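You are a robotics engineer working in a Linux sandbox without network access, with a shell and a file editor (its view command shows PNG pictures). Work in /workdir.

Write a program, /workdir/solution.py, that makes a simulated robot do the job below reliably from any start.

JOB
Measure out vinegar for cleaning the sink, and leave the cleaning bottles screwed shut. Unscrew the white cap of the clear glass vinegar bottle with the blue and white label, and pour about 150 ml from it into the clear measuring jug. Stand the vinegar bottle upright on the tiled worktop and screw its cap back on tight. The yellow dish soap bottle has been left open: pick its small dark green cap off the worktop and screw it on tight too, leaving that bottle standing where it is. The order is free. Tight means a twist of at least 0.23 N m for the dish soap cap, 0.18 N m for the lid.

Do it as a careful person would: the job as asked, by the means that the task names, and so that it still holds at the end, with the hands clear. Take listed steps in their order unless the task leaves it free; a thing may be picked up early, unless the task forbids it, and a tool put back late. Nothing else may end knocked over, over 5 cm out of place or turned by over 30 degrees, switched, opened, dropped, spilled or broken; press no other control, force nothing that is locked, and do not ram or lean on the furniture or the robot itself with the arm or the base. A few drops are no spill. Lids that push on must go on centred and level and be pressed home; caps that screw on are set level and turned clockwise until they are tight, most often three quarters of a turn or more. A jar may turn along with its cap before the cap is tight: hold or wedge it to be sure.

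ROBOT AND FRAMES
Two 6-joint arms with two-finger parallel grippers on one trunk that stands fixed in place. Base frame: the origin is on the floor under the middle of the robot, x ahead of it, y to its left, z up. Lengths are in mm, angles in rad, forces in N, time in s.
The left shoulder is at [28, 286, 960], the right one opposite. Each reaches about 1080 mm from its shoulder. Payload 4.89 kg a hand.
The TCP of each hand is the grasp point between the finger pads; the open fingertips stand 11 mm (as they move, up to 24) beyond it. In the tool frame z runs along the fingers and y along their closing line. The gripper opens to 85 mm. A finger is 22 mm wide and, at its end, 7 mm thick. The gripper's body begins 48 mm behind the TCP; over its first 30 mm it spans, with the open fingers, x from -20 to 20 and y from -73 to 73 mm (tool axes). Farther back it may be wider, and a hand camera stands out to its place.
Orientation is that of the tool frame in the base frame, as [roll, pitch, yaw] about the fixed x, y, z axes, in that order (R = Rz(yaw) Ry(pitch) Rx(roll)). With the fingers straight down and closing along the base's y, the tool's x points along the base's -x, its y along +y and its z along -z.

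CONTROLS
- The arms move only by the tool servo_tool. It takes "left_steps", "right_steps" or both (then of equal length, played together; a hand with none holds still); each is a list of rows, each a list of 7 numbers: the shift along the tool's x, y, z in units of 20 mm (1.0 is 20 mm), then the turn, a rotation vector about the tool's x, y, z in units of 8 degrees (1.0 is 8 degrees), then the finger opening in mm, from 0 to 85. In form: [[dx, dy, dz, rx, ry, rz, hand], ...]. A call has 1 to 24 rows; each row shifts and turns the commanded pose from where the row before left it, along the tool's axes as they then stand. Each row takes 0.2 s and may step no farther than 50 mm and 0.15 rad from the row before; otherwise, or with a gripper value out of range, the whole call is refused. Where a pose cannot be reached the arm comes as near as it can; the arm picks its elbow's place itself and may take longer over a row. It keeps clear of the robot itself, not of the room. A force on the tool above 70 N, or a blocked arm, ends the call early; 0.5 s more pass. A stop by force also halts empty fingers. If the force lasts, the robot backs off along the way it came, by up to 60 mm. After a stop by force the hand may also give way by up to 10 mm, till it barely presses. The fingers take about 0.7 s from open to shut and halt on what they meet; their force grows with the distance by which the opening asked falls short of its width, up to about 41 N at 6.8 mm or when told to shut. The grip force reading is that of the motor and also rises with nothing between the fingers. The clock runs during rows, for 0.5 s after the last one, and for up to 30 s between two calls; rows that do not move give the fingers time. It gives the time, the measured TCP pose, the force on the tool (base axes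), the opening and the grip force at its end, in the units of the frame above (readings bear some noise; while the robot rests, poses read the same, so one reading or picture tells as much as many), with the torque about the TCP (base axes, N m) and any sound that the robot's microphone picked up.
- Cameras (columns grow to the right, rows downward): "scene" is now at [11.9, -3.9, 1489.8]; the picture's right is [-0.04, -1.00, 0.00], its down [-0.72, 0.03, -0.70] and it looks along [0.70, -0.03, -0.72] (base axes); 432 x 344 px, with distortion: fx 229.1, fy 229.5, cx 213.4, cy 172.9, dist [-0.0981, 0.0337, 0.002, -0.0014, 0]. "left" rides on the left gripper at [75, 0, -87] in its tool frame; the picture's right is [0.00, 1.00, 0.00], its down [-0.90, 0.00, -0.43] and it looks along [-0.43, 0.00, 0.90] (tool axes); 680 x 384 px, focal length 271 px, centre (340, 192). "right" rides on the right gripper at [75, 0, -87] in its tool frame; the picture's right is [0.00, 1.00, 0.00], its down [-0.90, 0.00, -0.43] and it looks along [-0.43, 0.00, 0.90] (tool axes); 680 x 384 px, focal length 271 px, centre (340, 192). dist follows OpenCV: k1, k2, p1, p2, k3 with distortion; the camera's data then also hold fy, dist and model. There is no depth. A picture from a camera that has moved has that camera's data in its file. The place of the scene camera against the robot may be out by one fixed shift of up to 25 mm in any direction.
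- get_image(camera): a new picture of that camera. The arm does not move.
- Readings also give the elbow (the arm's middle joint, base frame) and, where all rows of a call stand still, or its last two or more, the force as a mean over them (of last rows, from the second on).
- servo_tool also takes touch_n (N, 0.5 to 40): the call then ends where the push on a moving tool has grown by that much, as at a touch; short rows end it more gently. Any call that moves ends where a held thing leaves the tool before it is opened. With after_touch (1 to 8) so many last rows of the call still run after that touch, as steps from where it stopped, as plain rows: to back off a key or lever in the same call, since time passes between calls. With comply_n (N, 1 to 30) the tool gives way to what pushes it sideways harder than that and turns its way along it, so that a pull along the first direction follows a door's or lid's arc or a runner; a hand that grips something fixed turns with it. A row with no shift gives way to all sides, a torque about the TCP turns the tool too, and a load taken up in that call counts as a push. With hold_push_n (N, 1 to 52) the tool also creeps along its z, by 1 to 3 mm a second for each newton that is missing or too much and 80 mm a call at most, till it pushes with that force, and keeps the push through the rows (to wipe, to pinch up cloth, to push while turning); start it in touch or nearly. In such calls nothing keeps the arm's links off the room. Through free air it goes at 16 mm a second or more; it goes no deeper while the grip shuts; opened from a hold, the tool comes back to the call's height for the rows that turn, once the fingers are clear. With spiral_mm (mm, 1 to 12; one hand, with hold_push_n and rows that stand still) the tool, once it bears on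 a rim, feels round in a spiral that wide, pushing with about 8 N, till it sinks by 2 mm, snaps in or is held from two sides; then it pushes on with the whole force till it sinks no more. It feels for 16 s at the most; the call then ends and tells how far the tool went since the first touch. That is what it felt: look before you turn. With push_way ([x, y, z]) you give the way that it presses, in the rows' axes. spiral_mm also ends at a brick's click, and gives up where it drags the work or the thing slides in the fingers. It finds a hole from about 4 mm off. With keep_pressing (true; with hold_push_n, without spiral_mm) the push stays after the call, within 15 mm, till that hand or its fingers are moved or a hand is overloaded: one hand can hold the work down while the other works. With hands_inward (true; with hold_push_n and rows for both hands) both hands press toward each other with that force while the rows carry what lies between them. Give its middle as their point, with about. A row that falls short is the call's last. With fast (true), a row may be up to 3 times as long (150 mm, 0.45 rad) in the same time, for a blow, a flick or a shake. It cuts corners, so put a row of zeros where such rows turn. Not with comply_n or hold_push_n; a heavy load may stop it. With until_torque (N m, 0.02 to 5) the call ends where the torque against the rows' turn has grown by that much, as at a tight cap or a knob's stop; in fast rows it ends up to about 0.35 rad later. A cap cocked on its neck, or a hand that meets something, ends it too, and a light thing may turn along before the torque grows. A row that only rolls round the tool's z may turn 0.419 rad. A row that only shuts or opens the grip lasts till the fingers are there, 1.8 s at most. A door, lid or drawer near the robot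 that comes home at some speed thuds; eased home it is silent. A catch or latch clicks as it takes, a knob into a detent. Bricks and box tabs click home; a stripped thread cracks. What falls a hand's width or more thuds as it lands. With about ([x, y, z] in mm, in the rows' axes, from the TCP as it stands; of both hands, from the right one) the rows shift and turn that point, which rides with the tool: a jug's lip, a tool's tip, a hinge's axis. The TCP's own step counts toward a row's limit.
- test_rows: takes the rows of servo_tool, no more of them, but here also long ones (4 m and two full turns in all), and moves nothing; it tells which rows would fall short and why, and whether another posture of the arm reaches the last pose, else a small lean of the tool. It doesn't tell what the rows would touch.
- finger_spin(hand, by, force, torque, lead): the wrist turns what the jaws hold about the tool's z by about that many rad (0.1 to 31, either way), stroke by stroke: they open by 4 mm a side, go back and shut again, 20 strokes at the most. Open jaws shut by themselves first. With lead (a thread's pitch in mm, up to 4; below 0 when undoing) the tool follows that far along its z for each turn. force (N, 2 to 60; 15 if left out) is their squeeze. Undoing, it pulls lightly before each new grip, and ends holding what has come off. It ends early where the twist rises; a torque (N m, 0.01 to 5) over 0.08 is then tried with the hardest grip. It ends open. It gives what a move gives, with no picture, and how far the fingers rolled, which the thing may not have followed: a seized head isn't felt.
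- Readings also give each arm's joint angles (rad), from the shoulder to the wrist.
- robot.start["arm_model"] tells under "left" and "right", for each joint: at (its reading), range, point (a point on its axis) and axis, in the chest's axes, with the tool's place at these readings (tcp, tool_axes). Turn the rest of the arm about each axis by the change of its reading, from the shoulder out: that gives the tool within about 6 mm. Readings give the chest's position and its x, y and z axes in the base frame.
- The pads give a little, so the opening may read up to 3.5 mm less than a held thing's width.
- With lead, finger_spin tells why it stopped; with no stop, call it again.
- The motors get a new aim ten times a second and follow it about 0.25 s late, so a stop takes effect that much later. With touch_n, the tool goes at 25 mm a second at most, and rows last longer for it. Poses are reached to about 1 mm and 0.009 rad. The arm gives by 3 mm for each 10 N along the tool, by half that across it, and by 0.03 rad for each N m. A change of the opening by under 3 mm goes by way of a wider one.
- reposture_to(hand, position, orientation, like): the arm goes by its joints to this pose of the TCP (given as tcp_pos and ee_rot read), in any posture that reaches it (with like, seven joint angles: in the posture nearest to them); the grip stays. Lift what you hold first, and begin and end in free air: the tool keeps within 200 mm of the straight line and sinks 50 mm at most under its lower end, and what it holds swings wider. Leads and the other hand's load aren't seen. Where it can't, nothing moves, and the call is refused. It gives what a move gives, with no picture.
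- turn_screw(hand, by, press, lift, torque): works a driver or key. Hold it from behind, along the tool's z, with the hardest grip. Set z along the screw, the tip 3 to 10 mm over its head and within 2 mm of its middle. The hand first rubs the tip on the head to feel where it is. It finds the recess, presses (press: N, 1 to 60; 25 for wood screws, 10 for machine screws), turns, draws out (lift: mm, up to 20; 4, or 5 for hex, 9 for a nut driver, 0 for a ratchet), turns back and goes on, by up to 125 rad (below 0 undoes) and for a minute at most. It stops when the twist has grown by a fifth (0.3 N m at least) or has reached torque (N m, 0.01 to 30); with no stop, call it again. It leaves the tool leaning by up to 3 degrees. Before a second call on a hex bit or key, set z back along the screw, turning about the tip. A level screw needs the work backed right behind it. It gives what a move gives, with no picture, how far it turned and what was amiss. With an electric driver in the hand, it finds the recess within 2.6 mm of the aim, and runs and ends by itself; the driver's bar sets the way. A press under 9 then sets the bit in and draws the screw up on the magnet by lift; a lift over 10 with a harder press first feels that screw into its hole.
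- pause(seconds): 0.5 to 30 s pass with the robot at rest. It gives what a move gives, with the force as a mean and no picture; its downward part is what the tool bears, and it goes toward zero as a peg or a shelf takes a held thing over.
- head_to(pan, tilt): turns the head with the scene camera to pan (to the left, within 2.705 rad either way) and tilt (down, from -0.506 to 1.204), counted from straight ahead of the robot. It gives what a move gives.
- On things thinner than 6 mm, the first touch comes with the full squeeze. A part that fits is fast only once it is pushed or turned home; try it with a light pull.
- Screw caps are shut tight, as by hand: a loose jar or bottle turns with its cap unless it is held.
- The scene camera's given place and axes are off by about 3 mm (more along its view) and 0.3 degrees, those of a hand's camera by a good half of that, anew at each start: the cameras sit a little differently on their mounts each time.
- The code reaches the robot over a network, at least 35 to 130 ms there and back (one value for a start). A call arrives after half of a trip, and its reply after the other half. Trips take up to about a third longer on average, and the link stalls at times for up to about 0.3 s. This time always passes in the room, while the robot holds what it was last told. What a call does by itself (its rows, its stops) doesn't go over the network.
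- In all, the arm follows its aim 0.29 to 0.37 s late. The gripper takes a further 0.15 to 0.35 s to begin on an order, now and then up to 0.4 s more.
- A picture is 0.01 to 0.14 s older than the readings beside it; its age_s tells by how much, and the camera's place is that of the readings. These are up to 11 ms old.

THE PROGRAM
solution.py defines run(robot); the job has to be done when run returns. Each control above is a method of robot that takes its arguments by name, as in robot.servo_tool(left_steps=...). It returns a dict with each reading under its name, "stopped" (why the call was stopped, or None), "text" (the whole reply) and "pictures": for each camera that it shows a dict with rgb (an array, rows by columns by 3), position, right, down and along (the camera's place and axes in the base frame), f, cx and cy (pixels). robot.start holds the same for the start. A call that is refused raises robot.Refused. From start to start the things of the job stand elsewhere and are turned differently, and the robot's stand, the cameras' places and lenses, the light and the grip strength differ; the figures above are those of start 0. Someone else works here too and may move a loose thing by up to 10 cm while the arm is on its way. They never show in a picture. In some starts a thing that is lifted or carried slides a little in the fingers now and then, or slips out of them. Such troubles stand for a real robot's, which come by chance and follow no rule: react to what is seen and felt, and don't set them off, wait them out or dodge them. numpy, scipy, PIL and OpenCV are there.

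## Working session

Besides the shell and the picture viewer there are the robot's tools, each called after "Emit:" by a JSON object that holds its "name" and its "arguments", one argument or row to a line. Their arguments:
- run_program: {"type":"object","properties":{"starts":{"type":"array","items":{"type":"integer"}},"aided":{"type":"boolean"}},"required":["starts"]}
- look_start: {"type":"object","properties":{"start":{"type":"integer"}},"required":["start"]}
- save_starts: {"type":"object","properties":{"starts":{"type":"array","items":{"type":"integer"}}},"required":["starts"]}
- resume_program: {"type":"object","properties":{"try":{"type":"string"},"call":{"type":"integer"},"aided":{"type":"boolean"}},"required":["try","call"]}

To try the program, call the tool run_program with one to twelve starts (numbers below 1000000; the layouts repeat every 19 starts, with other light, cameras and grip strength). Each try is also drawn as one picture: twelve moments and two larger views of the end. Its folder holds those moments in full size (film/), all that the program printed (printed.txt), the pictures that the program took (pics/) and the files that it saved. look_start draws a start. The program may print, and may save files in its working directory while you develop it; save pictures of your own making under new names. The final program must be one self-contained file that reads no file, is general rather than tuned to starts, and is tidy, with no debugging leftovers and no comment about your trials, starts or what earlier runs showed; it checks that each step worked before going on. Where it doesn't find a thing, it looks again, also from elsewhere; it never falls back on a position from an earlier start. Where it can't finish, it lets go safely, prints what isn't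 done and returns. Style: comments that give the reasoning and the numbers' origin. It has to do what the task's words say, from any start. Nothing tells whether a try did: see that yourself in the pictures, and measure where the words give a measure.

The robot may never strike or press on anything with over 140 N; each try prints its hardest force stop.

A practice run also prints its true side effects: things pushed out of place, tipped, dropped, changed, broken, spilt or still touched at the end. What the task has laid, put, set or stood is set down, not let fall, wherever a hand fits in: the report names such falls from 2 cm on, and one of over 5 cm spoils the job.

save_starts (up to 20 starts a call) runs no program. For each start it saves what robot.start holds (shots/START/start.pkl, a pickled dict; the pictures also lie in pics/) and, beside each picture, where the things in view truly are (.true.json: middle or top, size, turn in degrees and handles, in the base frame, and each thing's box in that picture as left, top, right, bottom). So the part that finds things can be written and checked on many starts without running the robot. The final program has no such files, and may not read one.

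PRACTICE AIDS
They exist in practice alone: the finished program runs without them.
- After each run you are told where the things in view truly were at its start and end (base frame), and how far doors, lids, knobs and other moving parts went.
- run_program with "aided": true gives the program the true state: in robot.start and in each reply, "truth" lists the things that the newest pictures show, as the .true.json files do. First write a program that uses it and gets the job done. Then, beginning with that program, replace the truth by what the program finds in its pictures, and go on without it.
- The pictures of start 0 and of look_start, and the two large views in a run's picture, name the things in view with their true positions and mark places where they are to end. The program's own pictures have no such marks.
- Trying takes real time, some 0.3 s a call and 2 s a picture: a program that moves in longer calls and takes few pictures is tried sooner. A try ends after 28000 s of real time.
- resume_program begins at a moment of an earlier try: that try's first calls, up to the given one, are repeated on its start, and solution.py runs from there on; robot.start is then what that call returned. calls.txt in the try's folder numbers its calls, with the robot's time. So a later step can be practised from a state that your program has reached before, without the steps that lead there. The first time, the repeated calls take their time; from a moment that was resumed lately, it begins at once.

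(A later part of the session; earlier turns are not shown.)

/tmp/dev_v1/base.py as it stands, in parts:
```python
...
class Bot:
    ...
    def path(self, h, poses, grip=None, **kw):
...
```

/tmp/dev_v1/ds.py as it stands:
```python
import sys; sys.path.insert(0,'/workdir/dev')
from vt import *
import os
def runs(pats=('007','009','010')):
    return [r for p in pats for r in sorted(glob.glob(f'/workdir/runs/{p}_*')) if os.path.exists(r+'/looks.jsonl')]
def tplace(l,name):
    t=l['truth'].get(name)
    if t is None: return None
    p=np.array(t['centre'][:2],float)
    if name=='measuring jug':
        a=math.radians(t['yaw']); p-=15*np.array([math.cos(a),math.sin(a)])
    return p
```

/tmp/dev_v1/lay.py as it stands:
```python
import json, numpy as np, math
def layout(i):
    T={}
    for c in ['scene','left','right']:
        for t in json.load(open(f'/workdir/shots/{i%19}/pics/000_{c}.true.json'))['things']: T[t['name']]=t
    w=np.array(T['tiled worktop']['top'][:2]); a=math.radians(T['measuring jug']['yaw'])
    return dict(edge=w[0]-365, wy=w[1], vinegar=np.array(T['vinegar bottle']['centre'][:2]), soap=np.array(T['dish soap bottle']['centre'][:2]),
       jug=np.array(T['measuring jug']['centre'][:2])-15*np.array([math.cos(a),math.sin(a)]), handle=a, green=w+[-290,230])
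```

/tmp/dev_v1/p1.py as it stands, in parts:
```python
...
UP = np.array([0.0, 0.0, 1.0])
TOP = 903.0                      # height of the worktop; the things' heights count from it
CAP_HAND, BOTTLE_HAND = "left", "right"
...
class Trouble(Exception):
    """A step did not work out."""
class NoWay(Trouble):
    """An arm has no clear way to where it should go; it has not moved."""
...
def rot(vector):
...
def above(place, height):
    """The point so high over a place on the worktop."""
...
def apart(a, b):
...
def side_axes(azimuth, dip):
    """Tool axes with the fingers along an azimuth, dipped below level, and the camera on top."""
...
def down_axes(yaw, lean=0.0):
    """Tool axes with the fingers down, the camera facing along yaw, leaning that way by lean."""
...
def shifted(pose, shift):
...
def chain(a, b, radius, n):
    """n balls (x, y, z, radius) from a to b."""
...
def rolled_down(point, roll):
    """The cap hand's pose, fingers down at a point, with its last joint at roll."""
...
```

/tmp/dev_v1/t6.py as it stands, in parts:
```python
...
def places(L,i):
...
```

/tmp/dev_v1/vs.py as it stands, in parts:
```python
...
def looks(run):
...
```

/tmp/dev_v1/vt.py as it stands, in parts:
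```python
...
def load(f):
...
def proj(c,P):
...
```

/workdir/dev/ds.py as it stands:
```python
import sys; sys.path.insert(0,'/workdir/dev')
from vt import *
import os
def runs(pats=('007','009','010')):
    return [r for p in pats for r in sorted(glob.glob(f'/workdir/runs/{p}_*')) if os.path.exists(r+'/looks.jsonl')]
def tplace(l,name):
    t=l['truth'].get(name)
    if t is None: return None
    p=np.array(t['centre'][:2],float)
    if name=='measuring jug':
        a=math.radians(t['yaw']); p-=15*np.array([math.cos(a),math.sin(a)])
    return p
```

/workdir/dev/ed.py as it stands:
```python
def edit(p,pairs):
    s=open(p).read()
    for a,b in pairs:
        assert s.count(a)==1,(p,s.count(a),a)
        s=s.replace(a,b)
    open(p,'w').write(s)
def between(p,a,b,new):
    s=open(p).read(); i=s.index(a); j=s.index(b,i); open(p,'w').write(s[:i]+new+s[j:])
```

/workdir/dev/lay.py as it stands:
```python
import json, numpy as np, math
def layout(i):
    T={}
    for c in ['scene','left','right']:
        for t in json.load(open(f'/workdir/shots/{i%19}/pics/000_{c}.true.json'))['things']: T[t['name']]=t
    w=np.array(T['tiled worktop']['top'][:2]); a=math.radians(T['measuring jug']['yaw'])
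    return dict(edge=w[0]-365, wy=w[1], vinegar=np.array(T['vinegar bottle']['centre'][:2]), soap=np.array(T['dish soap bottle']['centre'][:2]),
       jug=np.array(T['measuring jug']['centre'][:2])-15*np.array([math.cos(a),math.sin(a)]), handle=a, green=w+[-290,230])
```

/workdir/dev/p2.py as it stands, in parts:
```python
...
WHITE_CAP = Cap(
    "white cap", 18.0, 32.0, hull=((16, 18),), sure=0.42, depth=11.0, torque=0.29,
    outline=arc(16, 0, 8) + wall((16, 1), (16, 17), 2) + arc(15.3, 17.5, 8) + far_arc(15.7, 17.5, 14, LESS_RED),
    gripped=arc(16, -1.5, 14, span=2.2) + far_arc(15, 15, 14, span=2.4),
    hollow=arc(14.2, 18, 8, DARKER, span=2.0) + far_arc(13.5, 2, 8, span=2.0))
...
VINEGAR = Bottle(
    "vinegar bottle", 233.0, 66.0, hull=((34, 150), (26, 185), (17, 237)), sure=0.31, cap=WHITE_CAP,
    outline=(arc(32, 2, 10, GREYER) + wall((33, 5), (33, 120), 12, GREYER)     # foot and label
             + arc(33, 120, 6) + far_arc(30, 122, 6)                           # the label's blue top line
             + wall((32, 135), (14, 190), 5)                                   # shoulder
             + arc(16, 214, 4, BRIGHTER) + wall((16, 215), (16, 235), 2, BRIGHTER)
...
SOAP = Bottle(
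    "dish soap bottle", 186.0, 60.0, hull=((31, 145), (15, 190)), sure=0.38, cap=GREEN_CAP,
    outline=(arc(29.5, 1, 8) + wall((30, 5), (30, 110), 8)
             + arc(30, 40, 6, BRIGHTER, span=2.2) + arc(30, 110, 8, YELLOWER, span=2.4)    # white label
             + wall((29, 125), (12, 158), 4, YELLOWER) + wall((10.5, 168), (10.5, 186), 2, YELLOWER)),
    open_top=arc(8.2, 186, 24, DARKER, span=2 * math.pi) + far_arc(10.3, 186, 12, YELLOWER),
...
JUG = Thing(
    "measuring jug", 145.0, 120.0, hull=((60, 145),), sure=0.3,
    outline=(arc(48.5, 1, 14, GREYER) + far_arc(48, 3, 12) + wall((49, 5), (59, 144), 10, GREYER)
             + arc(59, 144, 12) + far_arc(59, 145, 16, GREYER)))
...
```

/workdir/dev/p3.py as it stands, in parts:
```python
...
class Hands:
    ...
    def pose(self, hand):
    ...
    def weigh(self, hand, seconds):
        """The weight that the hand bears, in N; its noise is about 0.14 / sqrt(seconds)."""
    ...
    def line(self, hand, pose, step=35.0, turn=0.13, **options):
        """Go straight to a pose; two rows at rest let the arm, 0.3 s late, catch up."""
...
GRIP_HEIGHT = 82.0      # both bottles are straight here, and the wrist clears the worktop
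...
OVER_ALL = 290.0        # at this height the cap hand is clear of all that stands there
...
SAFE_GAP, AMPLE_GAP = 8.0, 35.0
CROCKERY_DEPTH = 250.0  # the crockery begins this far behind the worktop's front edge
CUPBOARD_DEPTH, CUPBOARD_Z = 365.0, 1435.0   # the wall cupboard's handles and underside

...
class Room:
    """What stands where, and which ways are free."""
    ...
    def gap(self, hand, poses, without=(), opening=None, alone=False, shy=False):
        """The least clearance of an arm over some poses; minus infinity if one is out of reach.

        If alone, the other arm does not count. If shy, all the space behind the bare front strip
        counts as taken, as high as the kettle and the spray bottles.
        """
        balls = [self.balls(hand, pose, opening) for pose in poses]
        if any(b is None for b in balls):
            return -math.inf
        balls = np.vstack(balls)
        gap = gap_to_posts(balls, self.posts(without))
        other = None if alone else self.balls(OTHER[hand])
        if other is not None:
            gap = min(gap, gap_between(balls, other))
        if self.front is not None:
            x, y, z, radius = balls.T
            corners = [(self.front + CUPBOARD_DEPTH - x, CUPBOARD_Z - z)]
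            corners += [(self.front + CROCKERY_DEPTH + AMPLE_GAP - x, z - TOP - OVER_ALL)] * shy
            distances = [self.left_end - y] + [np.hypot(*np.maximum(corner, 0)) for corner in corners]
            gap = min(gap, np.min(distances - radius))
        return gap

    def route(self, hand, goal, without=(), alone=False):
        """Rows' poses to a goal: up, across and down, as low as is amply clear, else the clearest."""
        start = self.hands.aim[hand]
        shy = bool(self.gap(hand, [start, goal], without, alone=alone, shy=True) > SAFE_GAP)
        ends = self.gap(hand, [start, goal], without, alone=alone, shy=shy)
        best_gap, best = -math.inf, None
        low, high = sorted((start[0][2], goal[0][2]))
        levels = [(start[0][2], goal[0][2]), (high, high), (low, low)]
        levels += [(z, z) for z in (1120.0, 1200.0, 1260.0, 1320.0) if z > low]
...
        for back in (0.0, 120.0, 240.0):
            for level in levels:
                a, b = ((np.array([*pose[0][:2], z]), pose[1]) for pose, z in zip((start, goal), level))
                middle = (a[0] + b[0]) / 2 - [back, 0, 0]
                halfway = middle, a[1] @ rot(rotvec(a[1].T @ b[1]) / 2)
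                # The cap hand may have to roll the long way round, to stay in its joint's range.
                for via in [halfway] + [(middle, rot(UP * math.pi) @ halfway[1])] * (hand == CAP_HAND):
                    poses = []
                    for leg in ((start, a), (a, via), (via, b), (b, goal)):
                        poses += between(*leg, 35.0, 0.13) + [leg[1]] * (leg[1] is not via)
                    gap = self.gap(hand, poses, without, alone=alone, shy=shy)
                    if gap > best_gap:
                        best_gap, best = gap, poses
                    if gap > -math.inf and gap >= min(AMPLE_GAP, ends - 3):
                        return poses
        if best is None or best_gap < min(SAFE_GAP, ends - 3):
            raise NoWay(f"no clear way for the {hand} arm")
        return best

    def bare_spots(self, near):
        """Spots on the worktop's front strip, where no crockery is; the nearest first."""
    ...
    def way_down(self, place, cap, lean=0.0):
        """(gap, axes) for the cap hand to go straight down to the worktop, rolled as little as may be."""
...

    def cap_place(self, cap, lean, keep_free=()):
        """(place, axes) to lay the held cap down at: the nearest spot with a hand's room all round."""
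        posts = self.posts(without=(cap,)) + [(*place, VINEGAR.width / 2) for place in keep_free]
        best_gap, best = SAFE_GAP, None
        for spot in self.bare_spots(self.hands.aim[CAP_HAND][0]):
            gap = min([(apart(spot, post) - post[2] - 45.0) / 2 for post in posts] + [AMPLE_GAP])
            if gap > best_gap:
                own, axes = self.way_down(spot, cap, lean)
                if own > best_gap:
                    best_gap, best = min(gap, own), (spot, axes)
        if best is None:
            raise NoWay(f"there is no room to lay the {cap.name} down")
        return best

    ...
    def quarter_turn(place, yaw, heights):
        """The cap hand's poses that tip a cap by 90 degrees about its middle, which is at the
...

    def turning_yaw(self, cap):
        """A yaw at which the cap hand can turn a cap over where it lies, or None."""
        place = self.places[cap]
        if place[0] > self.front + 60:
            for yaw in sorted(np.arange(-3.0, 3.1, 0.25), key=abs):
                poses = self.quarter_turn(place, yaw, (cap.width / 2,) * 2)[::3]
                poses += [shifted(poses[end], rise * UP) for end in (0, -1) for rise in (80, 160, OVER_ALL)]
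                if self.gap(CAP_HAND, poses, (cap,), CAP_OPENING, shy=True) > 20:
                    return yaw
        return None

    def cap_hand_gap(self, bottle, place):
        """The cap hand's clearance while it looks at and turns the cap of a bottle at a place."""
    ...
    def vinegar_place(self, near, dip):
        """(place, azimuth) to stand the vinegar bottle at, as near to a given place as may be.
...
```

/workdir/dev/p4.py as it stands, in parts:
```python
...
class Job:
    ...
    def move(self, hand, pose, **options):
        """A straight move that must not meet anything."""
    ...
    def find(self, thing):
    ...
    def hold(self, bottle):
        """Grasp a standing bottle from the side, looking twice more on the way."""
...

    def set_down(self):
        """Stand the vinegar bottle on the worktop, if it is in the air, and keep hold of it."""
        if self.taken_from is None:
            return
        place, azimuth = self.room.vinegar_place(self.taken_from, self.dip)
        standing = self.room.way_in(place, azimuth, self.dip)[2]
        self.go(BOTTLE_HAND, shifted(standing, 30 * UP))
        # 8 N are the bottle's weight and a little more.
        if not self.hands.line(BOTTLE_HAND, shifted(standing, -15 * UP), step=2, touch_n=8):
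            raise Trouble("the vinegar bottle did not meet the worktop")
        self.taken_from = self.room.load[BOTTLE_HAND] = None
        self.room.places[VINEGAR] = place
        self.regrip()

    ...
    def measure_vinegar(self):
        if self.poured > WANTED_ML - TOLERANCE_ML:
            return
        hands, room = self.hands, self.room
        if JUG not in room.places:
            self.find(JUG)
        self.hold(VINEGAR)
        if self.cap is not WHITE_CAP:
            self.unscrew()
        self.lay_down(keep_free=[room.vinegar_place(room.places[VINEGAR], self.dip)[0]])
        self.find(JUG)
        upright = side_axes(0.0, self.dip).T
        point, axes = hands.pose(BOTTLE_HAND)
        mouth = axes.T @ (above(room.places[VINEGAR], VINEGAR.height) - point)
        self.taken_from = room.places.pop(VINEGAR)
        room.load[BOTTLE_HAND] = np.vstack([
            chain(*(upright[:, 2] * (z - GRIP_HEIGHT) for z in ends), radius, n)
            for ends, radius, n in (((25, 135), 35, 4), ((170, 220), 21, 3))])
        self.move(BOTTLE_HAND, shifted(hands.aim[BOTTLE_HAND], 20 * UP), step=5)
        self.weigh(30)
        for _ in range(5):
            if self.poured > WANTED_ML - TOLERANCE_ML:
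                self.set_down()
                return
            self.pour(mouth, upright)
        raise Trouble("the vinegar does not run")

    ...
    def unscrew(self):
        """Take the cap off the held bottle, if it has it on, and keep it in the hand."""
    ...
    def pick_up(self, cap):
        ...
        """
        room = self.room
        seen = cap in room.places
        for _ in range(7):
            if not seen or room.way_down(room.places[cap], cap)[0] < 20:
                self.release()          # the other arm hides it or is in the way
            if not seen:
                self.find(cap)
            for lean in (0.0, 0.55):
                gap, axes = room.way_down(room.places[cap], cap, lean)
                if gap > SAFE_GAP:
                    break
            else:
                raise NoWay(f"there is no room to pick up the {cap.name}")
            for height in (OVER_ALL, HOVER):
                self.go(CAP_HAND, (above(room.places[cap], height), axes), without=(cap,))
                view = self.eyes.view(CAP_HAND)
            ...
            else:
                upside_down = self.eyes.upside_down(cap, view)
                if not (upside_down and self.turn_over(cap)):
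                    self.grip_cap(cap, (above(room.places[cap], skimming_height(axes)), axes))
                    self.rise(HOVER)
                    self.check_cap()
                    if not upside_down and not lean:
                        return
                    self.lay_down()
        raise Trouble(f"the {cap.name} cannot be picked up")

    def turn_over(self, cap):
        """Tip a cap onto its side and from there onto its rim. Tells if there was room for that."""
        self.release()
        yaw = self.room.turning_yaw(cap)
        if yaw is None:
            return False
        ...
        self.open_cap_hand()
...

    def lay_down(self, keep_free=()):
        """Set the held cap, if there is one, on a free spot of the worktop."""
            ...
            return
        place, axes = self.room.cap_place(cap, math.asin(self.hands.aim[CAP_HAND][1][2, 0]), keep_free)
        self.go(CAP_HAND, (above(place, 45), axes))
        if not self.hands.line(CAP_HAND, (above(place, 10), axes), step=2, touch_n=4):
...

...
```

```bash
cd /workdir && python3 - <<'E'
import sys; sys.path.insert(0,'dev')
from ed import *
edit('dev/p3.py',[
('''(high, high), (low, low)] if shy else [(high, high)]
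        levels += [(z, z) for z in (1120.0, 1200.0, 1260.0, 1320.0) if z > low]
''','''(high, high), (low, low)]
        levels += [(z, z) for z in (1120.0, 1200.0, 1260.0, 1320.0) if z > low]
        if not shy:      # one end lies among the crockery, so the way across has to be high
            levels = [level for level in levels if min(level) >= min(high, TOP + OVER_ALL)]
''')])
E
export OMP_NUM_THREADS=1; (python3 dev/fake.py plain 0 19; python3 dev/fake.py drop 0 57) > /tmp/f1 2>&1 & python3 dev/fake.py move 0 114 > /tmp/f2 2>&1; wait; head -19 /tmp/f1; echo; tail -n +20 /tmp/f1 | grep -v '\] \[\]$'; echo; grep -v '\] \[\]$' /tmp/f2
```

```text
0 ok  holds 2 carry 1903 cpu 3 [] []
1 ok  holds 2 carry 1646 cpu 3 [] []
2 ok  holds 2 carry 1618 cpu 2 [] []
3 ok  holds 2 carry 2212 cpu 2 [] []
4 ok  holds 2 carry 1854 cpu 2 [] []
5 ok  holds 2 carry 2000 cpu 2 [] []
6 ok  holds 2 carry 1905 cpu 1 [] []
7 ok  holds 2 carry 2108 cpu 2 [] []
8 ok  holds 2 carry 2044 cpu 3 [] []
9 ok  holds 2 carry 1688 cpu 2 [] []
10 ok  holds 2 carry 1560 cpu 2 [] []
11 ok  holds 2 carry 1941 cpu 2 [] []
12 ok  holds 2 carry 1630 cpu 2 [] []
13 ok  holds 2 carry 1839 cpu 3 [] []
14 ok  holds 2 carry 1734 cpu 2 [] []
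15 ok  holds 2 carry 2397 cpu 2 [] []
16 ok  holds 3 carry 1939 cpu 2 [] []
17 ok  holds 2 carry 1781 cpu 2 [] []
18 ok  holds 2 carry 2194 cpu 3 [] []

0 BAD holds 2 carry 1981 cpu 5 [('drop', 'white cap', [214.0, 210.0])] (['Trouble: the white cap cannot be picked up', 'Poured 144 ml by weight. Not done: the vinegar bottle is not screwed shut'], {'vin': [146.0, -32.0], 'dis': [303.0, 108.0], 'mea': [147.0, -327.0], 'gre': [82.0, 200.0]}, -1.8, np.float64(448.0))
2 BAD holds 3 carry 1076 cpu 6 [('drop', 'white cap', [227.0, 164.0])] (['Trouble: the white cap cannot be picked up', 'Poured 144 ml by weight. Not done: the vinegar bottle is not screwed shut'], {'vin': [136.0, 34.0], 'dis': [162.0, 335.0], 'mea': [96.0, -194.0], 'gre': [82.0, 200.0]}, -2.7, np.float64(498.0))
4 BAD holds 2 carry 1428 cpu 5 [('drop', 'green cap', [217.0, 430.0])] (['Trouble: the green cap cannot be picked up', 'Poured 144 ml by weight. Not done: the dish soap bottle is not screwed shut'], {'vin': [152.0, -49.0], 'dis': [271.0, 195.0], 'mea': [121.0, -354.0], 'gre': [82.0, 200.0]}, 1.2, np.float64(448.0))
7 BAD holds 2 carry 2200 cpu 7 [('drop', 'white cap', [189.0, 287.0])] (['Trouble: the white cap cannot be picked up', 'Poured 144 ml by weight. Not done: the vinegar bottle is not screwed shut'], {'vin': [179.0, 161.0], 'dis': [231.0, 393.0], 'mea': [128.0, -231.0], 'gre': [82.0, 250.0]}, -1.8, np.float64(448.0))
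8 BAD holds 3 carry 1045 cpu 10 [('drop', 'white cap', [191.0, 445.0])] (['Trouble: the white cap cannot be picked up', 'Poured 144 ml by weight. Not done: the vinegar bottle is not screwed shut'], {'vin': [107.0, 131.0], 'dis': [233.0, 166.0], 'mea': [64.0, -189.0], 'gre': [82.0, 250.0]}, -1.9, np.float64(398.0))
10 BAD holds 2 carry 1464 cpu 3 [('drop', 'green cap', [227.0, 144.0])] (['Trouble: there is no room to pick up the green cap', 'Poured 144 ml by weight. Not done: the dish soap bottle is not screwed shut'], {'vin': [142.0, 83.0], 'dis': [277.0, 143.0], 'mea': [96.0, -379.0], 'gre': [82.0, 200.0]}, 1.4, np.float64(448.0))
12 BAD holds 3 carry 839 cpu 6 [('drop', 'white cap', [120.0, 409.0])] (['Trouble: the white cap cannot be picked up', 'Poured 144 ml by weight. Not done: the vinegar bottle is not screwed shut'], {'vin': [125.0, -3.0], 'dis': [267.0, 270.0], 'mea': [108.0, -421.0], 'gre': [82.0, 150.0]}, -2.9, np.float64(498.0))
13 BAD holds 2 carry 1331 cpu 5 [('drop', 'green cap', [216.0, 367.0])] (['Trouble: the green cap cannot be picked up', 'Poured 144 ml by weight. Not done: the dish soap bottle is not screwed shut'], {'vin': [207.0, -17.0], 'dis': [315.0, 228.0], 'mea': [112.0, -448.0], 'gre': [82.0, 200.0]}, -3.1, np.float64(448.0))
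15 BAD holds 2 carry 2977 cpu 7 [('drop', 'white cap', [116.0, 396.0])] (['Trouble: the white cap cannot be picked up', 'Poured 144 ml by weight. Not done: the vinegar bottle is not screwed shut'], {'vin': [160.0, 75.0], 'dis': [265.0, 163.0], 'mea': [125.0, -182.0], 'gre': [82.0, 200.0]}, -3.0, np.float64(398.0))
16 BAD holds 3 carry 1800 cpu 2 [('drop', 'white cap', [119.0, 429.0])] (['Trouble: there is no room to pick up the white cap', 'Poured 144 ml by weight. Not done: the vinegar bottle is not screwed shut'], {'vin': [118.0, 63.0], 'dis': [232.0, 346.0], 'mea': [118.0, -75.0], 'gre': [82.0, 250.0]}, -0.2, np.float64(448.0))
17 BAD holds 2 carry 1286 cpu 5 [('drop', 'green cap', [145.0, 381.0])] (['Trouble: the green cap cannot be picked up', 'Poured 144 ml by weight. Not done: the dish soap bottle is not screwed shut'], {'vin': [198.0, 52.0], 'dis': [224.0, 214.0], 'mea': [149.0, -197.0], 'gre': [82.0, 200.0]}, 2.5, np.float64(398.0))
19 BAD holds 2 carry 1493 cpu 5 [('drop', 'white cap', [154.0, 403.0])] (['Trouble: the white cap cannot be picked up', 'Poured 144 ml by weight. Not done: the vinegar bottle is not screwed shut'], {'vin': [146.0, -32.0], 'dis': [303.0, 108.0], 'mea': [147.0, -327.0], 'gre': [82.0, 200.0]}, -1.8, np.float64(448.0))
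21 BAD holds 2 carry 1197 cpu 4 [('drop', 'green cap', [102.0, 124.0])] (['Trouble: the green cap cannot be picked up', 'Poured 144 ml by weight. Not done: the dish soap bottle is not screwed shut'], {'vin': [136.0, 34.0], 'dis': [162.0, 335.0], 'mea': [96.0, -194.0], 'gre': [82.0, 200.0]}, -2.7, np.float64(498.0))
23 BAD holds 2 carry 2031 cpu 5 [('drop', 'white cap', [209.0, 266.0])] (['Trouble: the white cap cannot be picked up', 'Poured 144 ml by weight. Not done: the vinegar bottle is not screwed shut'], {'vin': [152.0, -49.0], 'dis': [271.0, 195.0], 'mea': [121.0, -354.0], 'gre': [82.0, 200.0]}, 1.2, np.float64(448.0))
25 BAD holds 3 carry 1082 cpu 7 [('drop', 'white cap', [156.0, 103.0])] (['Trouble: the white cap cannot be picked up', 'Poured 144 ml by weight. Not done: the vinegar bottle is not screwed shut'], {'vin': [116.0, -85.0], 'dis': [258.0, 110.0], 'mea': [96.0, -288.0], 'gre': [82.0, 200.0]}, -2.1, np.float64(398.0))
27 BAD holds 2 carry 2024 cpu 3 [('drop', 'white cap', [222.0, 426.0])] (['Trouble: there is no room to pick up the white cap', 'Poured 144 ml by weight. Not done: the vinegar bottle is not screwed shut'], {'vin': [107.0, 131.0], 'dis': [233.0, 166.0], 'mea': [64.0, -189.0], 'gre': [82.0, 250.0]}, -1.9, np.float64(398.0))
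28 BAD holds 2 carry 1281 cpu 5 [('drop', 'green cap', [168.0, 217.0])] (['Trouble: the green cap cannot be picked up', 'Poured 144 ml by weight. Not done: the dish soap bottle is not screwed shut'], {'vin': [156.0, 16.0], 'dis': [191.0, 337.0], 'mea': [110.0, -326.0], 'gre': [82.0, 250.0]}, -0.0, np.float64(398.0))
32 BAD holds 3 carry 758 cpu 6 [('drop', 'white cap', [135.0, 209.0])] (['Trouble: the white cap cannot be picked up', 'Poured 144 ml by weight. Not done: the vinegar bottle is not screwed shut'], {'vin': [207.0, -17.0], 'dis': [315.0, 228.0], 'mea': [112.0, -448.0], 'gre': [82.0, 200.0]}, -3.1, np.float64(448.0))
36 BAD holds 3 carry 1149 cpu 2 [('drop', 'white cap', [149.0, 197.0])] (['Trouble: there is no room to pick up the white cap', 'Poured 144 ml by weight. Not done: the vinegar bottle is not screwed shut'], {'vin': [198.0, 52.0], 'dis': [224.0, 214.0], 'mea': [149.0, -197.0], 'gre': [82.0, 200.0]}, 2.5, np.float64(398.0))
37 BAD holds 2 carry 2014 cpu 6 [('drop', 'white cap', [139.0, 397.0])] (['Trouble: the white cap cannot be picked up', 'Poured 144 ml by weight. Not done: the vinegar bottle is not screwed shut'], {'vin': [185.0, 171.0], 'dis': [307.0, 200.0], 'mea': [78.0, -138.0], 'gre': [82.0, 250.0]}, 0.4, np.float64(448.0))
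39 BAD holds 2 carry 1260 cpu 5 [('drop', 'white cap', [201.0, 417.0])] (['Trouble: the white cap cannot be picked up', 'Poured 144 ml by weight. Not done: the vinegar bottle is not screwed shut'], {'vin': [162.0, 113.0], 'dis': [313.0, 279.0], 'mea': [123.0, -266.0], 'gre': [82.0, 250.0]}, -2.4, np.float64(448.0))
40 BAD holds 2 carry 1100 cpu 4 [('drop', 'green cap', [168.0, 228.0])] (['Trouble: the green cap cannot be picked up', 'Poured 144 ml by weight. Not done: the dish soap bottle is not screwed shut'], {'vin': [136.0, 34.0], 'dis': [162.0, 335.0], 'mea': [96.0, -194.0], 'gre': [82.0, 200.0]}, -2.7, np.float64(498.0))
41 BAD holds 2 carry 1439 cpu 1 [('drop', 'green cap', [151.0, 320.0])] (['Trouble: there is no room to pick up the green cap', 'Poured 144 ml by weight. Not done: the dish soap bottle is not screwed shut'], {'vin': [110.0, -66.0], 'dis': [214.0, 56.0], 'mea': [88.0, -291.0], 'gre': [82.0, 150.0]}, 1.3, np.float64(398.0))
51 BAD holds 2 carry 1432 cpu 7 [('drop', 'green cap', [117.0, 469.0])] (['Trouble: the green cap cannot be picked up', 'Poured 144 ml by weight. Not done: the dish soap bottle is not screwed shut'], {'vin': [207.0, -17.0], 'dis': [315.0, 228.0], 'mea': [112.0, -448.0], 'gre': [82.0, 200.0]}, -3.1, np.float64(448.0))
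52 BAD holds 2 carry 1892 cpu 7 [('drop', 'white cap', [98.0, 160.0])] (['Trouble: the white cap cannot be picked up', 'Poured 144 ml by weight. Not done: the vinegar bottle is not screwed shut'], {'vin': [126.0, -10.0], 'dis': [292.0, 146.0], 'mea': [163.0, -456.0], 'gre': [82.0, 200.0]}, -2.9, np.float64(398.0))
54 BAD holds 3 carry 1273 cpu 6 [('drop', 'white cap', [193.0, 126.0])] (['Trouble: the white cap cannot be picked up', 'Poured 144 ml by weight. Not done: the vinegar bottle is not screwed shut'], {'vin': [118.0, 63.0], 'dis': [232.0, 346.0], 'mea': [118.0, -75.0], 'gre': [82.0, 250.0]}, -0.2, np.float64(448.0))
55 BAD holds 2 carry 1286 cpu 5 [('drop', 'green cap', [165.0, 508.0])] (['Trouble: the green cap cannot be picked up', 'Poured 144 ml by weight. Not done: the dish soap bottle is not screwed shut'], {'vin': [198.0, 52.0], 'dis': [224.0, 214.0], 'mea': [149.0, -197.0], 'gre': [82.0, 200.0]}, 2.5, np.float64(398.0))

11 BAD holds 2 carry 1278 cpu 6 ['vinegar bottle'] (['Trouble: the white cap cannot be picked up', 'Poured 144 ml by weight. Not done: the vinegar bottle is not screwed shut'], {'vin': [61.0, 100.0], 'dis': [230.0, 330.0], 'mea': [60.0, -237.0], 'gre': [82.0, 250.0]}, 1.0, np.float64(498.0))
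42 BAD holds 4 carry 493 cpu 1 ['vinegar bottle'] (['Trouble: no clear way for the left arm', 'Poured 0 ml by weight. Not done: the jug has not got 150 ml of vinegar'], {'vin': [221.0, -68.0], 'dis': [271.0, 195.0], 'mea': [121.0, -354.0], 'gre': [82.0, 200.0]}, 1.2, np.float64(448.0))
53 BAD holds 2 carry 1170 cpu 7 ['green cap'] (['Trouble: the green cap cannot be picked up', 'Poured 144 ml by weight. Not done: the dish soap bottle is not screwed shut'], {'vin': [160.0, 75.0], 'dis': [265.0, 163.0], 'mea': [125.0, -182.0], 'gre': [154.0, 265.0]}, -3.0, np.float64(398.0))
54 BAD holds 4 carry 1561 cpu 1 ['dish soap bottle'] (['Trouble: there is no room to grasp the dish soap bottle', 'Poured 144 ml by weight. Not done: the dish soap bottle is not screwed shut'], {'vin': [118.0, 63.0], 'dis': [296.0, 386.0], 'mea': [118.0, -75.0], 'gre': [82.0, 250.0]}, -0.2, np.float64(448.0))
57 BAD holds 4 carry 538 cpu 1 ['vinegar bottle'] (['Trouble: no clear way for the left arm', 'Poured 0 ml by weight. Not done: the jug has not got 150 ml of vinegar'], {'vin': [214.0, -60.0], 'dis': [303.0, 108.0], 'mea': [147.0, -327.0], 'gre': [82.0, 200.0]}, -1.8, np.float64(448.0))
58 BAD holds 2 carry 1331 cpu 6 ['measuring jug'] (['Trouble: the white cap cannot be picked up', 'Poured 144 ml by weight. Not done: the vinegar bottle is not screwed shut'], {'vin': [162.0, 113.0], 'dis': [313.0, 279.0], 'mea': [110.0, -173.0], 'gre': [82.0, 250.0]}, -2.4, np.float64(448.0))
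59 BAD holds 1 carry 873 cpu 1 ['green cap'] (['Trouble: there is no room to pick up the green cap', 'Poured 144 ml by weight. Not done: the dish soap bottle is not screwed shut'], {'vin': [136.0, 34.0], 'dis': [162.0, 335.0], 'mea': [96.0, -194.0], 'gre': [144.0, 267.0]}, -2.7, np.float64(498.0))
66 BAD holds 1 carry 912 cpu 2 ['green cap'] (['Trouble: there is no room to pick up the green cap', 'Poured 144 ml by weight. Not done: the dish soap bottle is not screwed shut'], {'vin': [156.0, 16.0], 'dis': [191.0, 337.0], 'mea': [110.0, -326.0], 'gre': [156.0, 291.0]}, -0.0, np.float64(398.0))
69 BAD holds 4 carry 640 cpu 1 ['vinegar bottle'] (['Trouble: no clear way for the left arm', 'Poured 0 ml by weight. Not done: the jug has not got 150 ml of vinegar'], {'vin': [199.0, -20.0], 'dis': [267.0, 270.0], 'mea': [108.0, -421.0], 'gre': [82.0, 150.0]}, -2.9, np.float64(498.0))
102 BAD holds 2 carry 1252 cpu 11 ['dish soap bottle'] (['Trouble: the white cap cannot be picked up', 'Poured 144 ml by weight. Not done: the vinegar bottle is not screwed shut'], {'vin': [179.0, 161.0], 'dis': [300.0, 354.0], 'mea': [128.0, -231.0], 'gre': [82.0, 250.0]}, -1.8, np.float64(448.0))
```

```bash
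cd /workdir && export OMP_NUM_THREADS=1 && cat > /tmp/c.py <<'E'
import sys; sys.path.insert(0,'/workdir/dev')
from fake import *
class H:
    aim={'left':(np.array([380,400,1300.]),down_axes(-0.5,0.3)),'right':(np.array([448,-230,1270.]),side_axes(-.1,0.5))}
    def width(s,h): return 85
r=Room(H()); r.front=498; r.left_end=673; r.handle=-2.7
r.places={VINEGAR:np.array([634,34.]),SOAP:np.array([660,335.]),JUG:np.array([594,-194.])}
f=lambda g:round(max(g,-99))
for place in (np.array([600,180.]),):
  for yaw in np.arange(-3,3.1,.25):
    P=r.quarter_turn(place,yaw,(16,16))[::3]; P+=[shifted(P[end], rise * UP) for end in (0, -1) for rise in (80, 160, OVER_ALL)]
    print(yaw,[f(r.gap('left',[p],(),55,shy=True)) for p in P])
for lean in (0,.55,.9,-.55):
  place=np.array([498+144,267.]); print(lean)
  for roll in np.linspace(-2.6,2.6,9):
    axes = rolled_down(above(place, 0), roll)[1] @ rot([0.0, lean, 0.0])
    print('  ',round(roll,1),[f(r.gap('left',[(above(place,z),axes)],(),55)) for z in np.linspace(26,290,6)])
E
python3 /tmp/c.py
```

```text
-3.0 [68, 61, 51, 45, 18, -37, 68, 79, 115, -26, 15, -99]
-2.75 [49, 46, 44, 49, 26, -25, 49, 66, 113, -18, 24, 45]
-2.5 [33, 35, 42, 37, 26, -3, 33, 50, 114, 0, 40, 58]
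-2.25 [22, 28, 44, 20, -3, -9, 22, 39, 110, -9, 14, 78]
-2.0 [14, 18, 45, 12, -21, -33, 18, 35, 108, -33, -4, 104]
-1.75 [-18, -7, 37, 15, -13, -23, -6, 15, 110, -23, 3, 124]
-1.5 [-53, -39, 30, 29, 12, 4, -36, -1, 108, 8, 29, 132]
-1.25 [-61, -49, 29, 48, 42, 32, -44, -3, 108, 42, 61, 144]
-1.0 [-44, -22, 35, 70, 54, 46, -12, 9, -99, 46, 73, 139]
-0.75 [-16, 9, 44, 66, 57, 54, -16, 18, -99, 55, 80, 132]
-0.5 [-44, -4, 45, 65, 64, 67, -44, 2, -99, 67, 92, 126]
-0.25 [-46, -19, 42, 58, 76, 80, -46, -10, -99, 80, 86, 120]
0.0 [-46, -24, 43, 50, 63, 72, -46, -14, -99, 72, 81, 117]
0.25 [-46, -19, 48, 46, 50, 56, -46, -10, -99, 56, 73, 114]
0.5 [-44, -4, 57, 46, 41, 41, -44, 2, 47, 41, 58, 114]
0.75 [-16, 16, 60, 50, 35, 30, -16, 18, 74, 30, 47, 116]
1.0 [-35, -8, 56, 41, 36, 25, -9, 46, 106, 25, 42, 111]
1.25 [-51, -17, 47, 20, 11, 1, -18, 43, 113, 12, 27, 91]
1.5 [-24, 1, 40, 2, -19, -26, 0, 49, 124, -22, -5, 78]
1.75 [12, 24, 38, -8, -40, -52, 31, 61, 128, -49, -35, 74]
2.0 [38, 47, 39, -3, -29, -50, 38, 62, 141, -36, -19, 75]
2.25 [46, 50, 44, 12, -1, -15, 46, 69, 136, -2, 15, -99]
2.5 [60, 59, 52, 33, 30, -3, 60, 82, 130, 0, 40, -99]
2.75 [77, 72, 62, 52, -99, -99, 77, 89, 123, -99, -99, -99]
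3.0 [-99, -99, -99, -99, -99, -99, -99, -99, -99, -99, -99, -99]
0
   -2.6 [-6, -6, 9, 25, 44, 89]
   -2.0 [-49, -33, 12, 41, 59, 98]
   -1.3 [-26, -10, 17, 33, 50, 93]
   -0.6 [-21, -21, -5, 16, 38, 86]
   0.0 [-27, -27, -11, 12, 36, 85]
   0.6 [-5, -1, 12, 29, 46, 90]
   1.3 [-5, 11, 28, 44, 61, 100]
   1.9 [-5, 3, 15, 31, 48, 92]
   2.6 [-25, -25, -8, 14, 37, 86]
0.55
   -2.6 [-1, 7, 7, 23, 42, 89]
   -2.0 [-6, 12, 27, 40, 57, 97]
   -1.3 [-4, 14, 16, 32, 49, 92]
   -0.6 [-1, -1, -1, 15, 38, 72]
   0.0 [-27, -27, -11, 10, 38, 42]
   0.6 [-33, -33, -17, 19, 49, 67]
   1.3 [-59, -43, -13, 29, 64, 102]
   1.9 [-35, -29, -13, 22, 51, 94]
   2.6 [-32, -32, -16, 10, 39, 87]
0.9
   -2.6 [5, 5, 5, 21, 43, 90]
   -2.0 [16, 25, 25, 39, 57, 98]
   -1.3 [-7, 2, 14, 30, 49, 93]
   -0.6 [-2, -2, -2, 14, 38, -99]
   0.0 [-15, -15, -7, 8, -99, -99]
   0.6 [-49, -49, -33, 8, 51, 52]
   1.3 [-63, -47, -37, 10, 60, 60]
   1.9 [-44, -44, -28, 9, 52, 74]
   2.6 [-21, -21, -7, 6, 40, 89]
-0.55
   -2.6 [-38, -37, -22, 17, 46, 59]
   -2.0 [-57, -41, -13, 23, 62, 101]
   -1.3 [-41, -25, -8, 26, 53, 95]
   -0.6 [-37, -37, -21, 12, 40, 88]
   0.0 [-4, -4, -4, 12, 37, 86]
   0.6 [10, 10, 10, 26, 44, 90]
   1.3 [30, 30, 30, 42, 60, 99]
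   1.9 [12, 12, 12, 28, 46, 91]
   2.6 [-3, -3, -3, 13, 37, 64]
```

```bash
cd /workdir && python3 - <<'E'
import json,glob
seen={}
for f in glob.glob('runs/0*/looks.jsonl'):
    L=open(f).read().strip().split('\n')
    if not L[0]: continue
    T=json.loads(L[-1])['truth']
    if 'tiled worktop' not in T: continue
    w=T['tiled worktop']['top']
    for n,t in T.items():
        if 'centre' in t and n not in('lid','vinegar bottle','measuring jug','dish soap bottle','dish soap cap'): seen.setdefault(n,set()).add((t['centre'][0]-w[0]+372,w[1]+703-t['centre'][1],tuple(t['size']),t['yaw']))
for n,s in seen.items(): print(n,list(s)[:3])
E
cat > /tmp/a.py <<'E'
import sys; sys.path.insert(0,'/workdir/dev')
from vs import *
L=looks('runs/013_start57'); ims=[]
for l in L[:2]:
    c=load(l['file']); Y,X=np.meshgrid(np.arange(700,-600,-1.),np.arange(448+700,448,-1.)); uv=proj(c,np.dstack([X,Y,X*0+903])).astype(np.float32)
    im=cv2.remap(c['rgb'][:,:,::-1].copy(),uv,None,cv2.INTER_LINEAR)
    for d in range(100,700,100): cv2.line(im,(0,700-d),(1300,700-d),(0,255,0)); cv2.putText(im,str(d),(0,700-d),0,.5,(0,255,0))
    for d in range(0,1300,100): cv2.line(im,(27+d,0),(27+d,700),(0,255,0))
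    ims.append(im[:520])
cv2.imwrite('/tmp/a.png',np.vstack(ims))
E
python3 /tmp/a.py
```

```text
Traceback (most recent call last):
  File "<stdin>", line 10, in <module>
KeyError: 'size'
```

View /tmp/a.png

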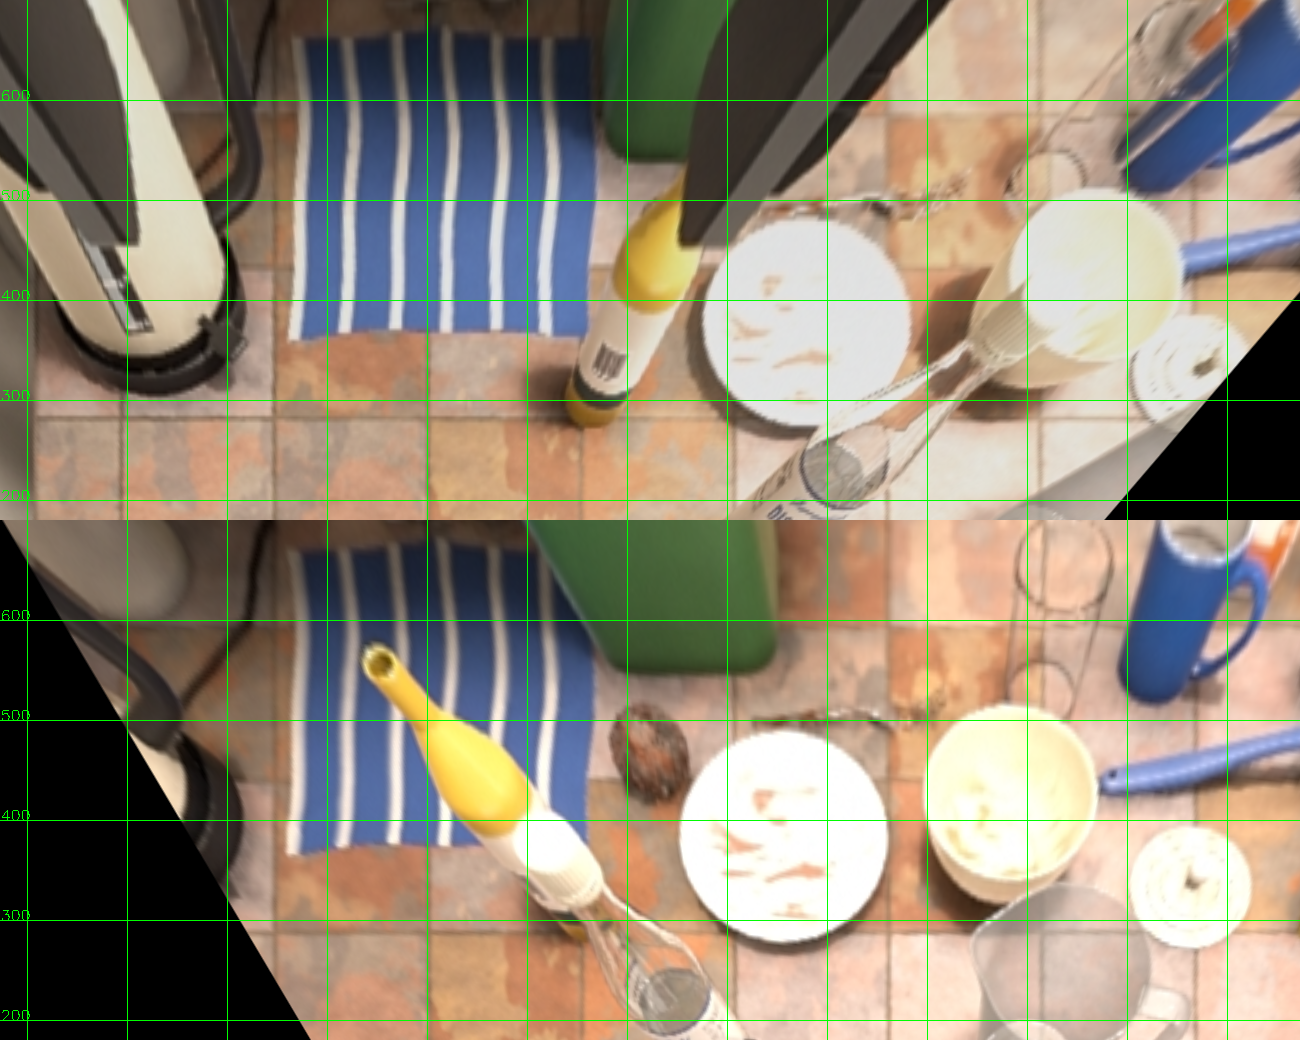

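```bash
cd /workdir && python3 - <<'E'
import sys; sys.path.insert(0,'dev')
from ed import *
edit('dev/p3.py',[
('''CROCKERY_DEPTH = 250.0  # the crockery begins this far behind the worktop's front edge
''','''BARE_DEPTH = 250.0      # the crockery begins this far behind the worktop's front edge
# Where the crockery, the kettle and the tall things at the back are, measured from pictures, as
# (distance from the front edge, height, length from the left end).
CLUTTER = ((275, 70, 2000), (300, 250, 270), (480, 290, 2000))
'''),
('''If shy, all the space behind the bare front strip
        counts as taken, as high as the kettle and the spray bottles.''','''If shy, the places of the clutter do.'''),
('''            corners = [(self.front + CUPBOARD_DEPTH - x, CUPBOARD_Z - z)]
            corners += [(self.front + CROCKERY_DEPTH + AMPLE_GAP - x, z - TOP - OVER_ALL)] * shy
            distances = [self.left_end - y] + [np.hypot(*np.maximum(corner, 0)) for corner in corners]
            gap = min(gap, np.min(distances - radius))
''','''            boxes = [[self.left_end - y], [self.front + CUPBOARD_DEPTH - x, CUPBOARD_Z - z]]
            boxes += [[self.front + depth - x, z - TOP - height, self.left_end - length - y]
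                      for depth, height, length in CLUTTER if shy]
            gap = min(gap, np.min([np.linalg.norm(np.maximum(box, 0), axis=0) - radius for box in boxes]))
'''),
('shy = bool(self.gap(hand, [start, goal], without, alone=alone, shy=True) > SAFE_GAP)','shy = self.gap(hand, [start, goal], without, alone=alone, shy=True) > SAFE_GAP'),
('for rise in (80, 160, OVER_ALL)]','for rise in (100, 200)]'),
('''    def turning_yaw(self, cap):
        """A yaw at which the cap hand can turn a cap over where it lies, or None."""
        place = self.places[cap]
''','''    def turning_yaw(self, place, cap):
        """A yaw at which the cap hand can turn a cap over at a place, or None."""
'''),
])
s=open('dev/p3.py').read().replace('CROCKERY_DEPTH','BARE_DEPTH'); open('dev/p3.py','w').write(s)
between('dev/p3.py','    def cap_place','        if best is None:\n            raise NoWay(f"there is no room to lay','''    def cap_place(self, cap, lean, keep_free, for_turning):
        """(place, axes) to lay the held cap down at: the nearest spot with a hand's room all round."""
        posts = self.posts(without=(cap,)) + [(*place, VINEGAR.width / 2) for place in keep_free]
        best_gap, best = SAFE_GAP, None
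        for spot in self.bare_spots(self.hands.aim[CAP_HAND][0]):
            gap = min([(apart(spot, post) - post[2] - 45.0) / 2 for post in posts] + [AMPLE_GAP])
            if gap > best_gap and not (for_turning and self.turning_yaw(spot, cap) is None):
                ways = [self.way_down(spot, cap, some) for some in dict.fromkeys((lean, 0.0))]
                gap = min([gap] + [way[0] for way in ways])
                if gap > best_gap:
                    best_gap, best = gap, (spot, ways[0][1])
''')
edit('dev/p4.py',[
('for lean in (0.0, 0.55):','for lean in (0.0, 0.55, -0.55, 0.9):'),
('''                    self.lay_down()
        raise Trouble(f"the {cap.name} cannot''','''                    self.lay_down(for_turning=upside_down)
        raise Trouble(f"the {cap.name} cannot'''),
('yaw = self.room.turning_yaw(cap)','yaw = self.room.turning_yaw(self.room.places[cap], cap)'),
('def lay_down(self, keep_free=()):','def lay_down(self, keep_free=(), for_turning=False):'),
('''        place, axes = self.room.cap_place(cap, math.asin(self.hands.aim[CAP_HAND][1][2, 0]), keep_free)
''','''        lean = round(math.asin(self.hands.aim[CAP_HAND][1][2, 0]), 1)
        place, axes = self.room.cap_place(cap, lean, keep_free, for_turning)
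'''),
('(0.0, 0.55, -0.55, 0.9)','(0.0, 0.6, -0.6, 0.9)'),
])
between('dev/p4.py','        self.hold(VINEGAR)\n        if self.cap is not WHITE_CAP','        self.weigh(30)\n        for _ in range(5)','''        self.hold(VINEGAR)
        if room.cap_hand_gap(VINEGAR, room.places[VINEGAR]) < SAFE_GAP:
            self.lift()
            self.set_down()
        if self.cap is not WHITE_CAP:
            self.unscrew()
        self.lay_down(keep_free=[room.vinegar_place(room.places[VINEGAR], self.dip)[0]])
        self.find(JUG)
        upright = side_axes(0.0, self.dip).T
        point, axes = hands.pose(BOTTLE_HAND)
        mouth = axes.T @ (above(room.places[VINEGAR], VINEGAR.height) - point)
        self.lift()
''')
edit('dev/p4.py',[('    def set_down(self):','''    def lift(self):
        """Take the held vinegar bottle off the worktop."""
        up = side_axes(0.0, self.dip)[2]
        self.taken_from = self.room.places.pop(VINEGAR)
        self.room.load[BOTTLE_HAND] = np.vstack([
            chain(up * (low - GRIP_HEIGHT), up * (high - GRIP_HEIGHT), radius, n)
            for low, high, radius, n in ((25, 135, 35, 4), (170, 220, 21, 3))])
        self.move(BOTTLE_HAND, shifted(self.hands.aim[BOTTLE_HAND], 20 * UP), step=5)

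    def set_down(self):''')])
E
export OMP_NUM_THREADS=1; python3 dev/fake.py drop 0 57 > /tmp/f1 2>&1 & python3 dev/fake.py move 0 114 > /tmp/f2 2>&1; wait; cat /tmp/f1 | grep -v '\] \[\]$'; grep -c "'q'" /tmp/f1; echo; grep -v '\] \[\]$' /tmp/f2
```

```text
2 ok  holds 4 carry 1539 cpu 2 [('drop', 'white cap', [227.0, 164.0])] ['Trouble: there is no room to lay the white cap down']
10 BAD holds 2 carry 1464 cpu 10 [('drop', 'green cap', [227.0, 144.0]), 'q', 'q', 'q', 'q', 'q', 'q', 'q'] (['Trouble: the green cap cannot be picked up', 'Poured 144 ml by weight. Not done: the dish soap bottle is not screwed shut'], {'vin': [142.0, 83.0], 'dis': [277.0, 143.0], 'mea': [96.0, -379.0], 'gre': [82.0, 200.0]}, 1.4, np.float64(448.0))
16 BAD holds 3 carry 1608 cpu 2 [('drop', 'white cap', [119.0, 429.0])] (['Trouble: there is no room to pick up the white cap', 'Poured 144 ml by weight. Not done: the vinegar bottle is not screwed shut'], {'vin': [118.0, 63.0], 'dis': [232.0, 346.0], 'mea': [118.0, -75.0], 'gre': [82.0, 250.0]}, -0.2, np.float64(448.0))
27 BAD holds 2 carry 2006 cpu 4 [('drop', 'white cap', [222.0, 426.0])] (['Trouble: there is no room to pick up the white cap', 'Poured 144 ml by weight. Not done: the vinegar bottle is not screwed shut'], {'vin': [107.0, 131.0], 'dis': [233.0, 166.0], 'mea': [64.0, -189.0], 'gre': [82.0, 250.0]}, -1.9, np.float64(398.0))
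41 BAD holds 2 carry 7096 cpu 8 [('drop', 'green cap', [151.0, 320.0]), 'q', 'q', 'q', 'q', 'q', 'q', 'q'] (['Trouble: the green cap cannot be picked up', 'Poured 144 ml by weight. Not done: the dish soap bottle is not screwed shut'], {'vin': [110.0, -66.0], 'dis': [214.0, 56.0], 'mea': [88.0, -291.0], 'gre': [82.0, 150.0]}, 1.3, np.float64(398.0))
31

54 BAD holds 4 carry 1561 cpu 1 ['dish soap bottle'] (['Trouble: there is no room to grasp the dish soap bottle', 'Poured 144 ml by weight. Not done: the dish soap bottle is not screwed shut'], {'vin': [118.0, 63.0], 'dis': [296.0, 386.0], 'mea': [118.0, -75.0], 'gre': [82.0, 250.0]}, -0.2, np.float64(448.0))
59 BAD holds 1 carry 873 cpu 11 ['green cap', 'q', 'q', 'q', 'q', 'q', 'q', 'q', 'q', 'q', 'q', 'q'] (['Trouble: the green cap cannot be picked up', 'Poured 144 ml by weight. Not done: the dish soap bottle is not screwed shut'], {'vin': [136.0, 34.0], 'dis': [162.0, 335.0], 'mea': [96.0, -194.0], 'gre': [144.0, 267.0]}, -2.7, np.float64(498.0))
66 BAD holds 1 carry 912 cpu 13 ['green cap', 'q', 'q', 'q', 'q', 'q', 'q', 'q', 'q', 'q', 'q', 'q'] (['Trouble: the green cap cannot be picked up', 'Poured 144 ml by weight. Not done: the dish soap bottle is not screwed shut'], {'vin': [156.0, 16.0], 'dis': [191.0, 337.0], 'mea': [110.0, -326.0], 'gre': [156.0, 291.0]}, -0.0, np.float64(398.0))
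```

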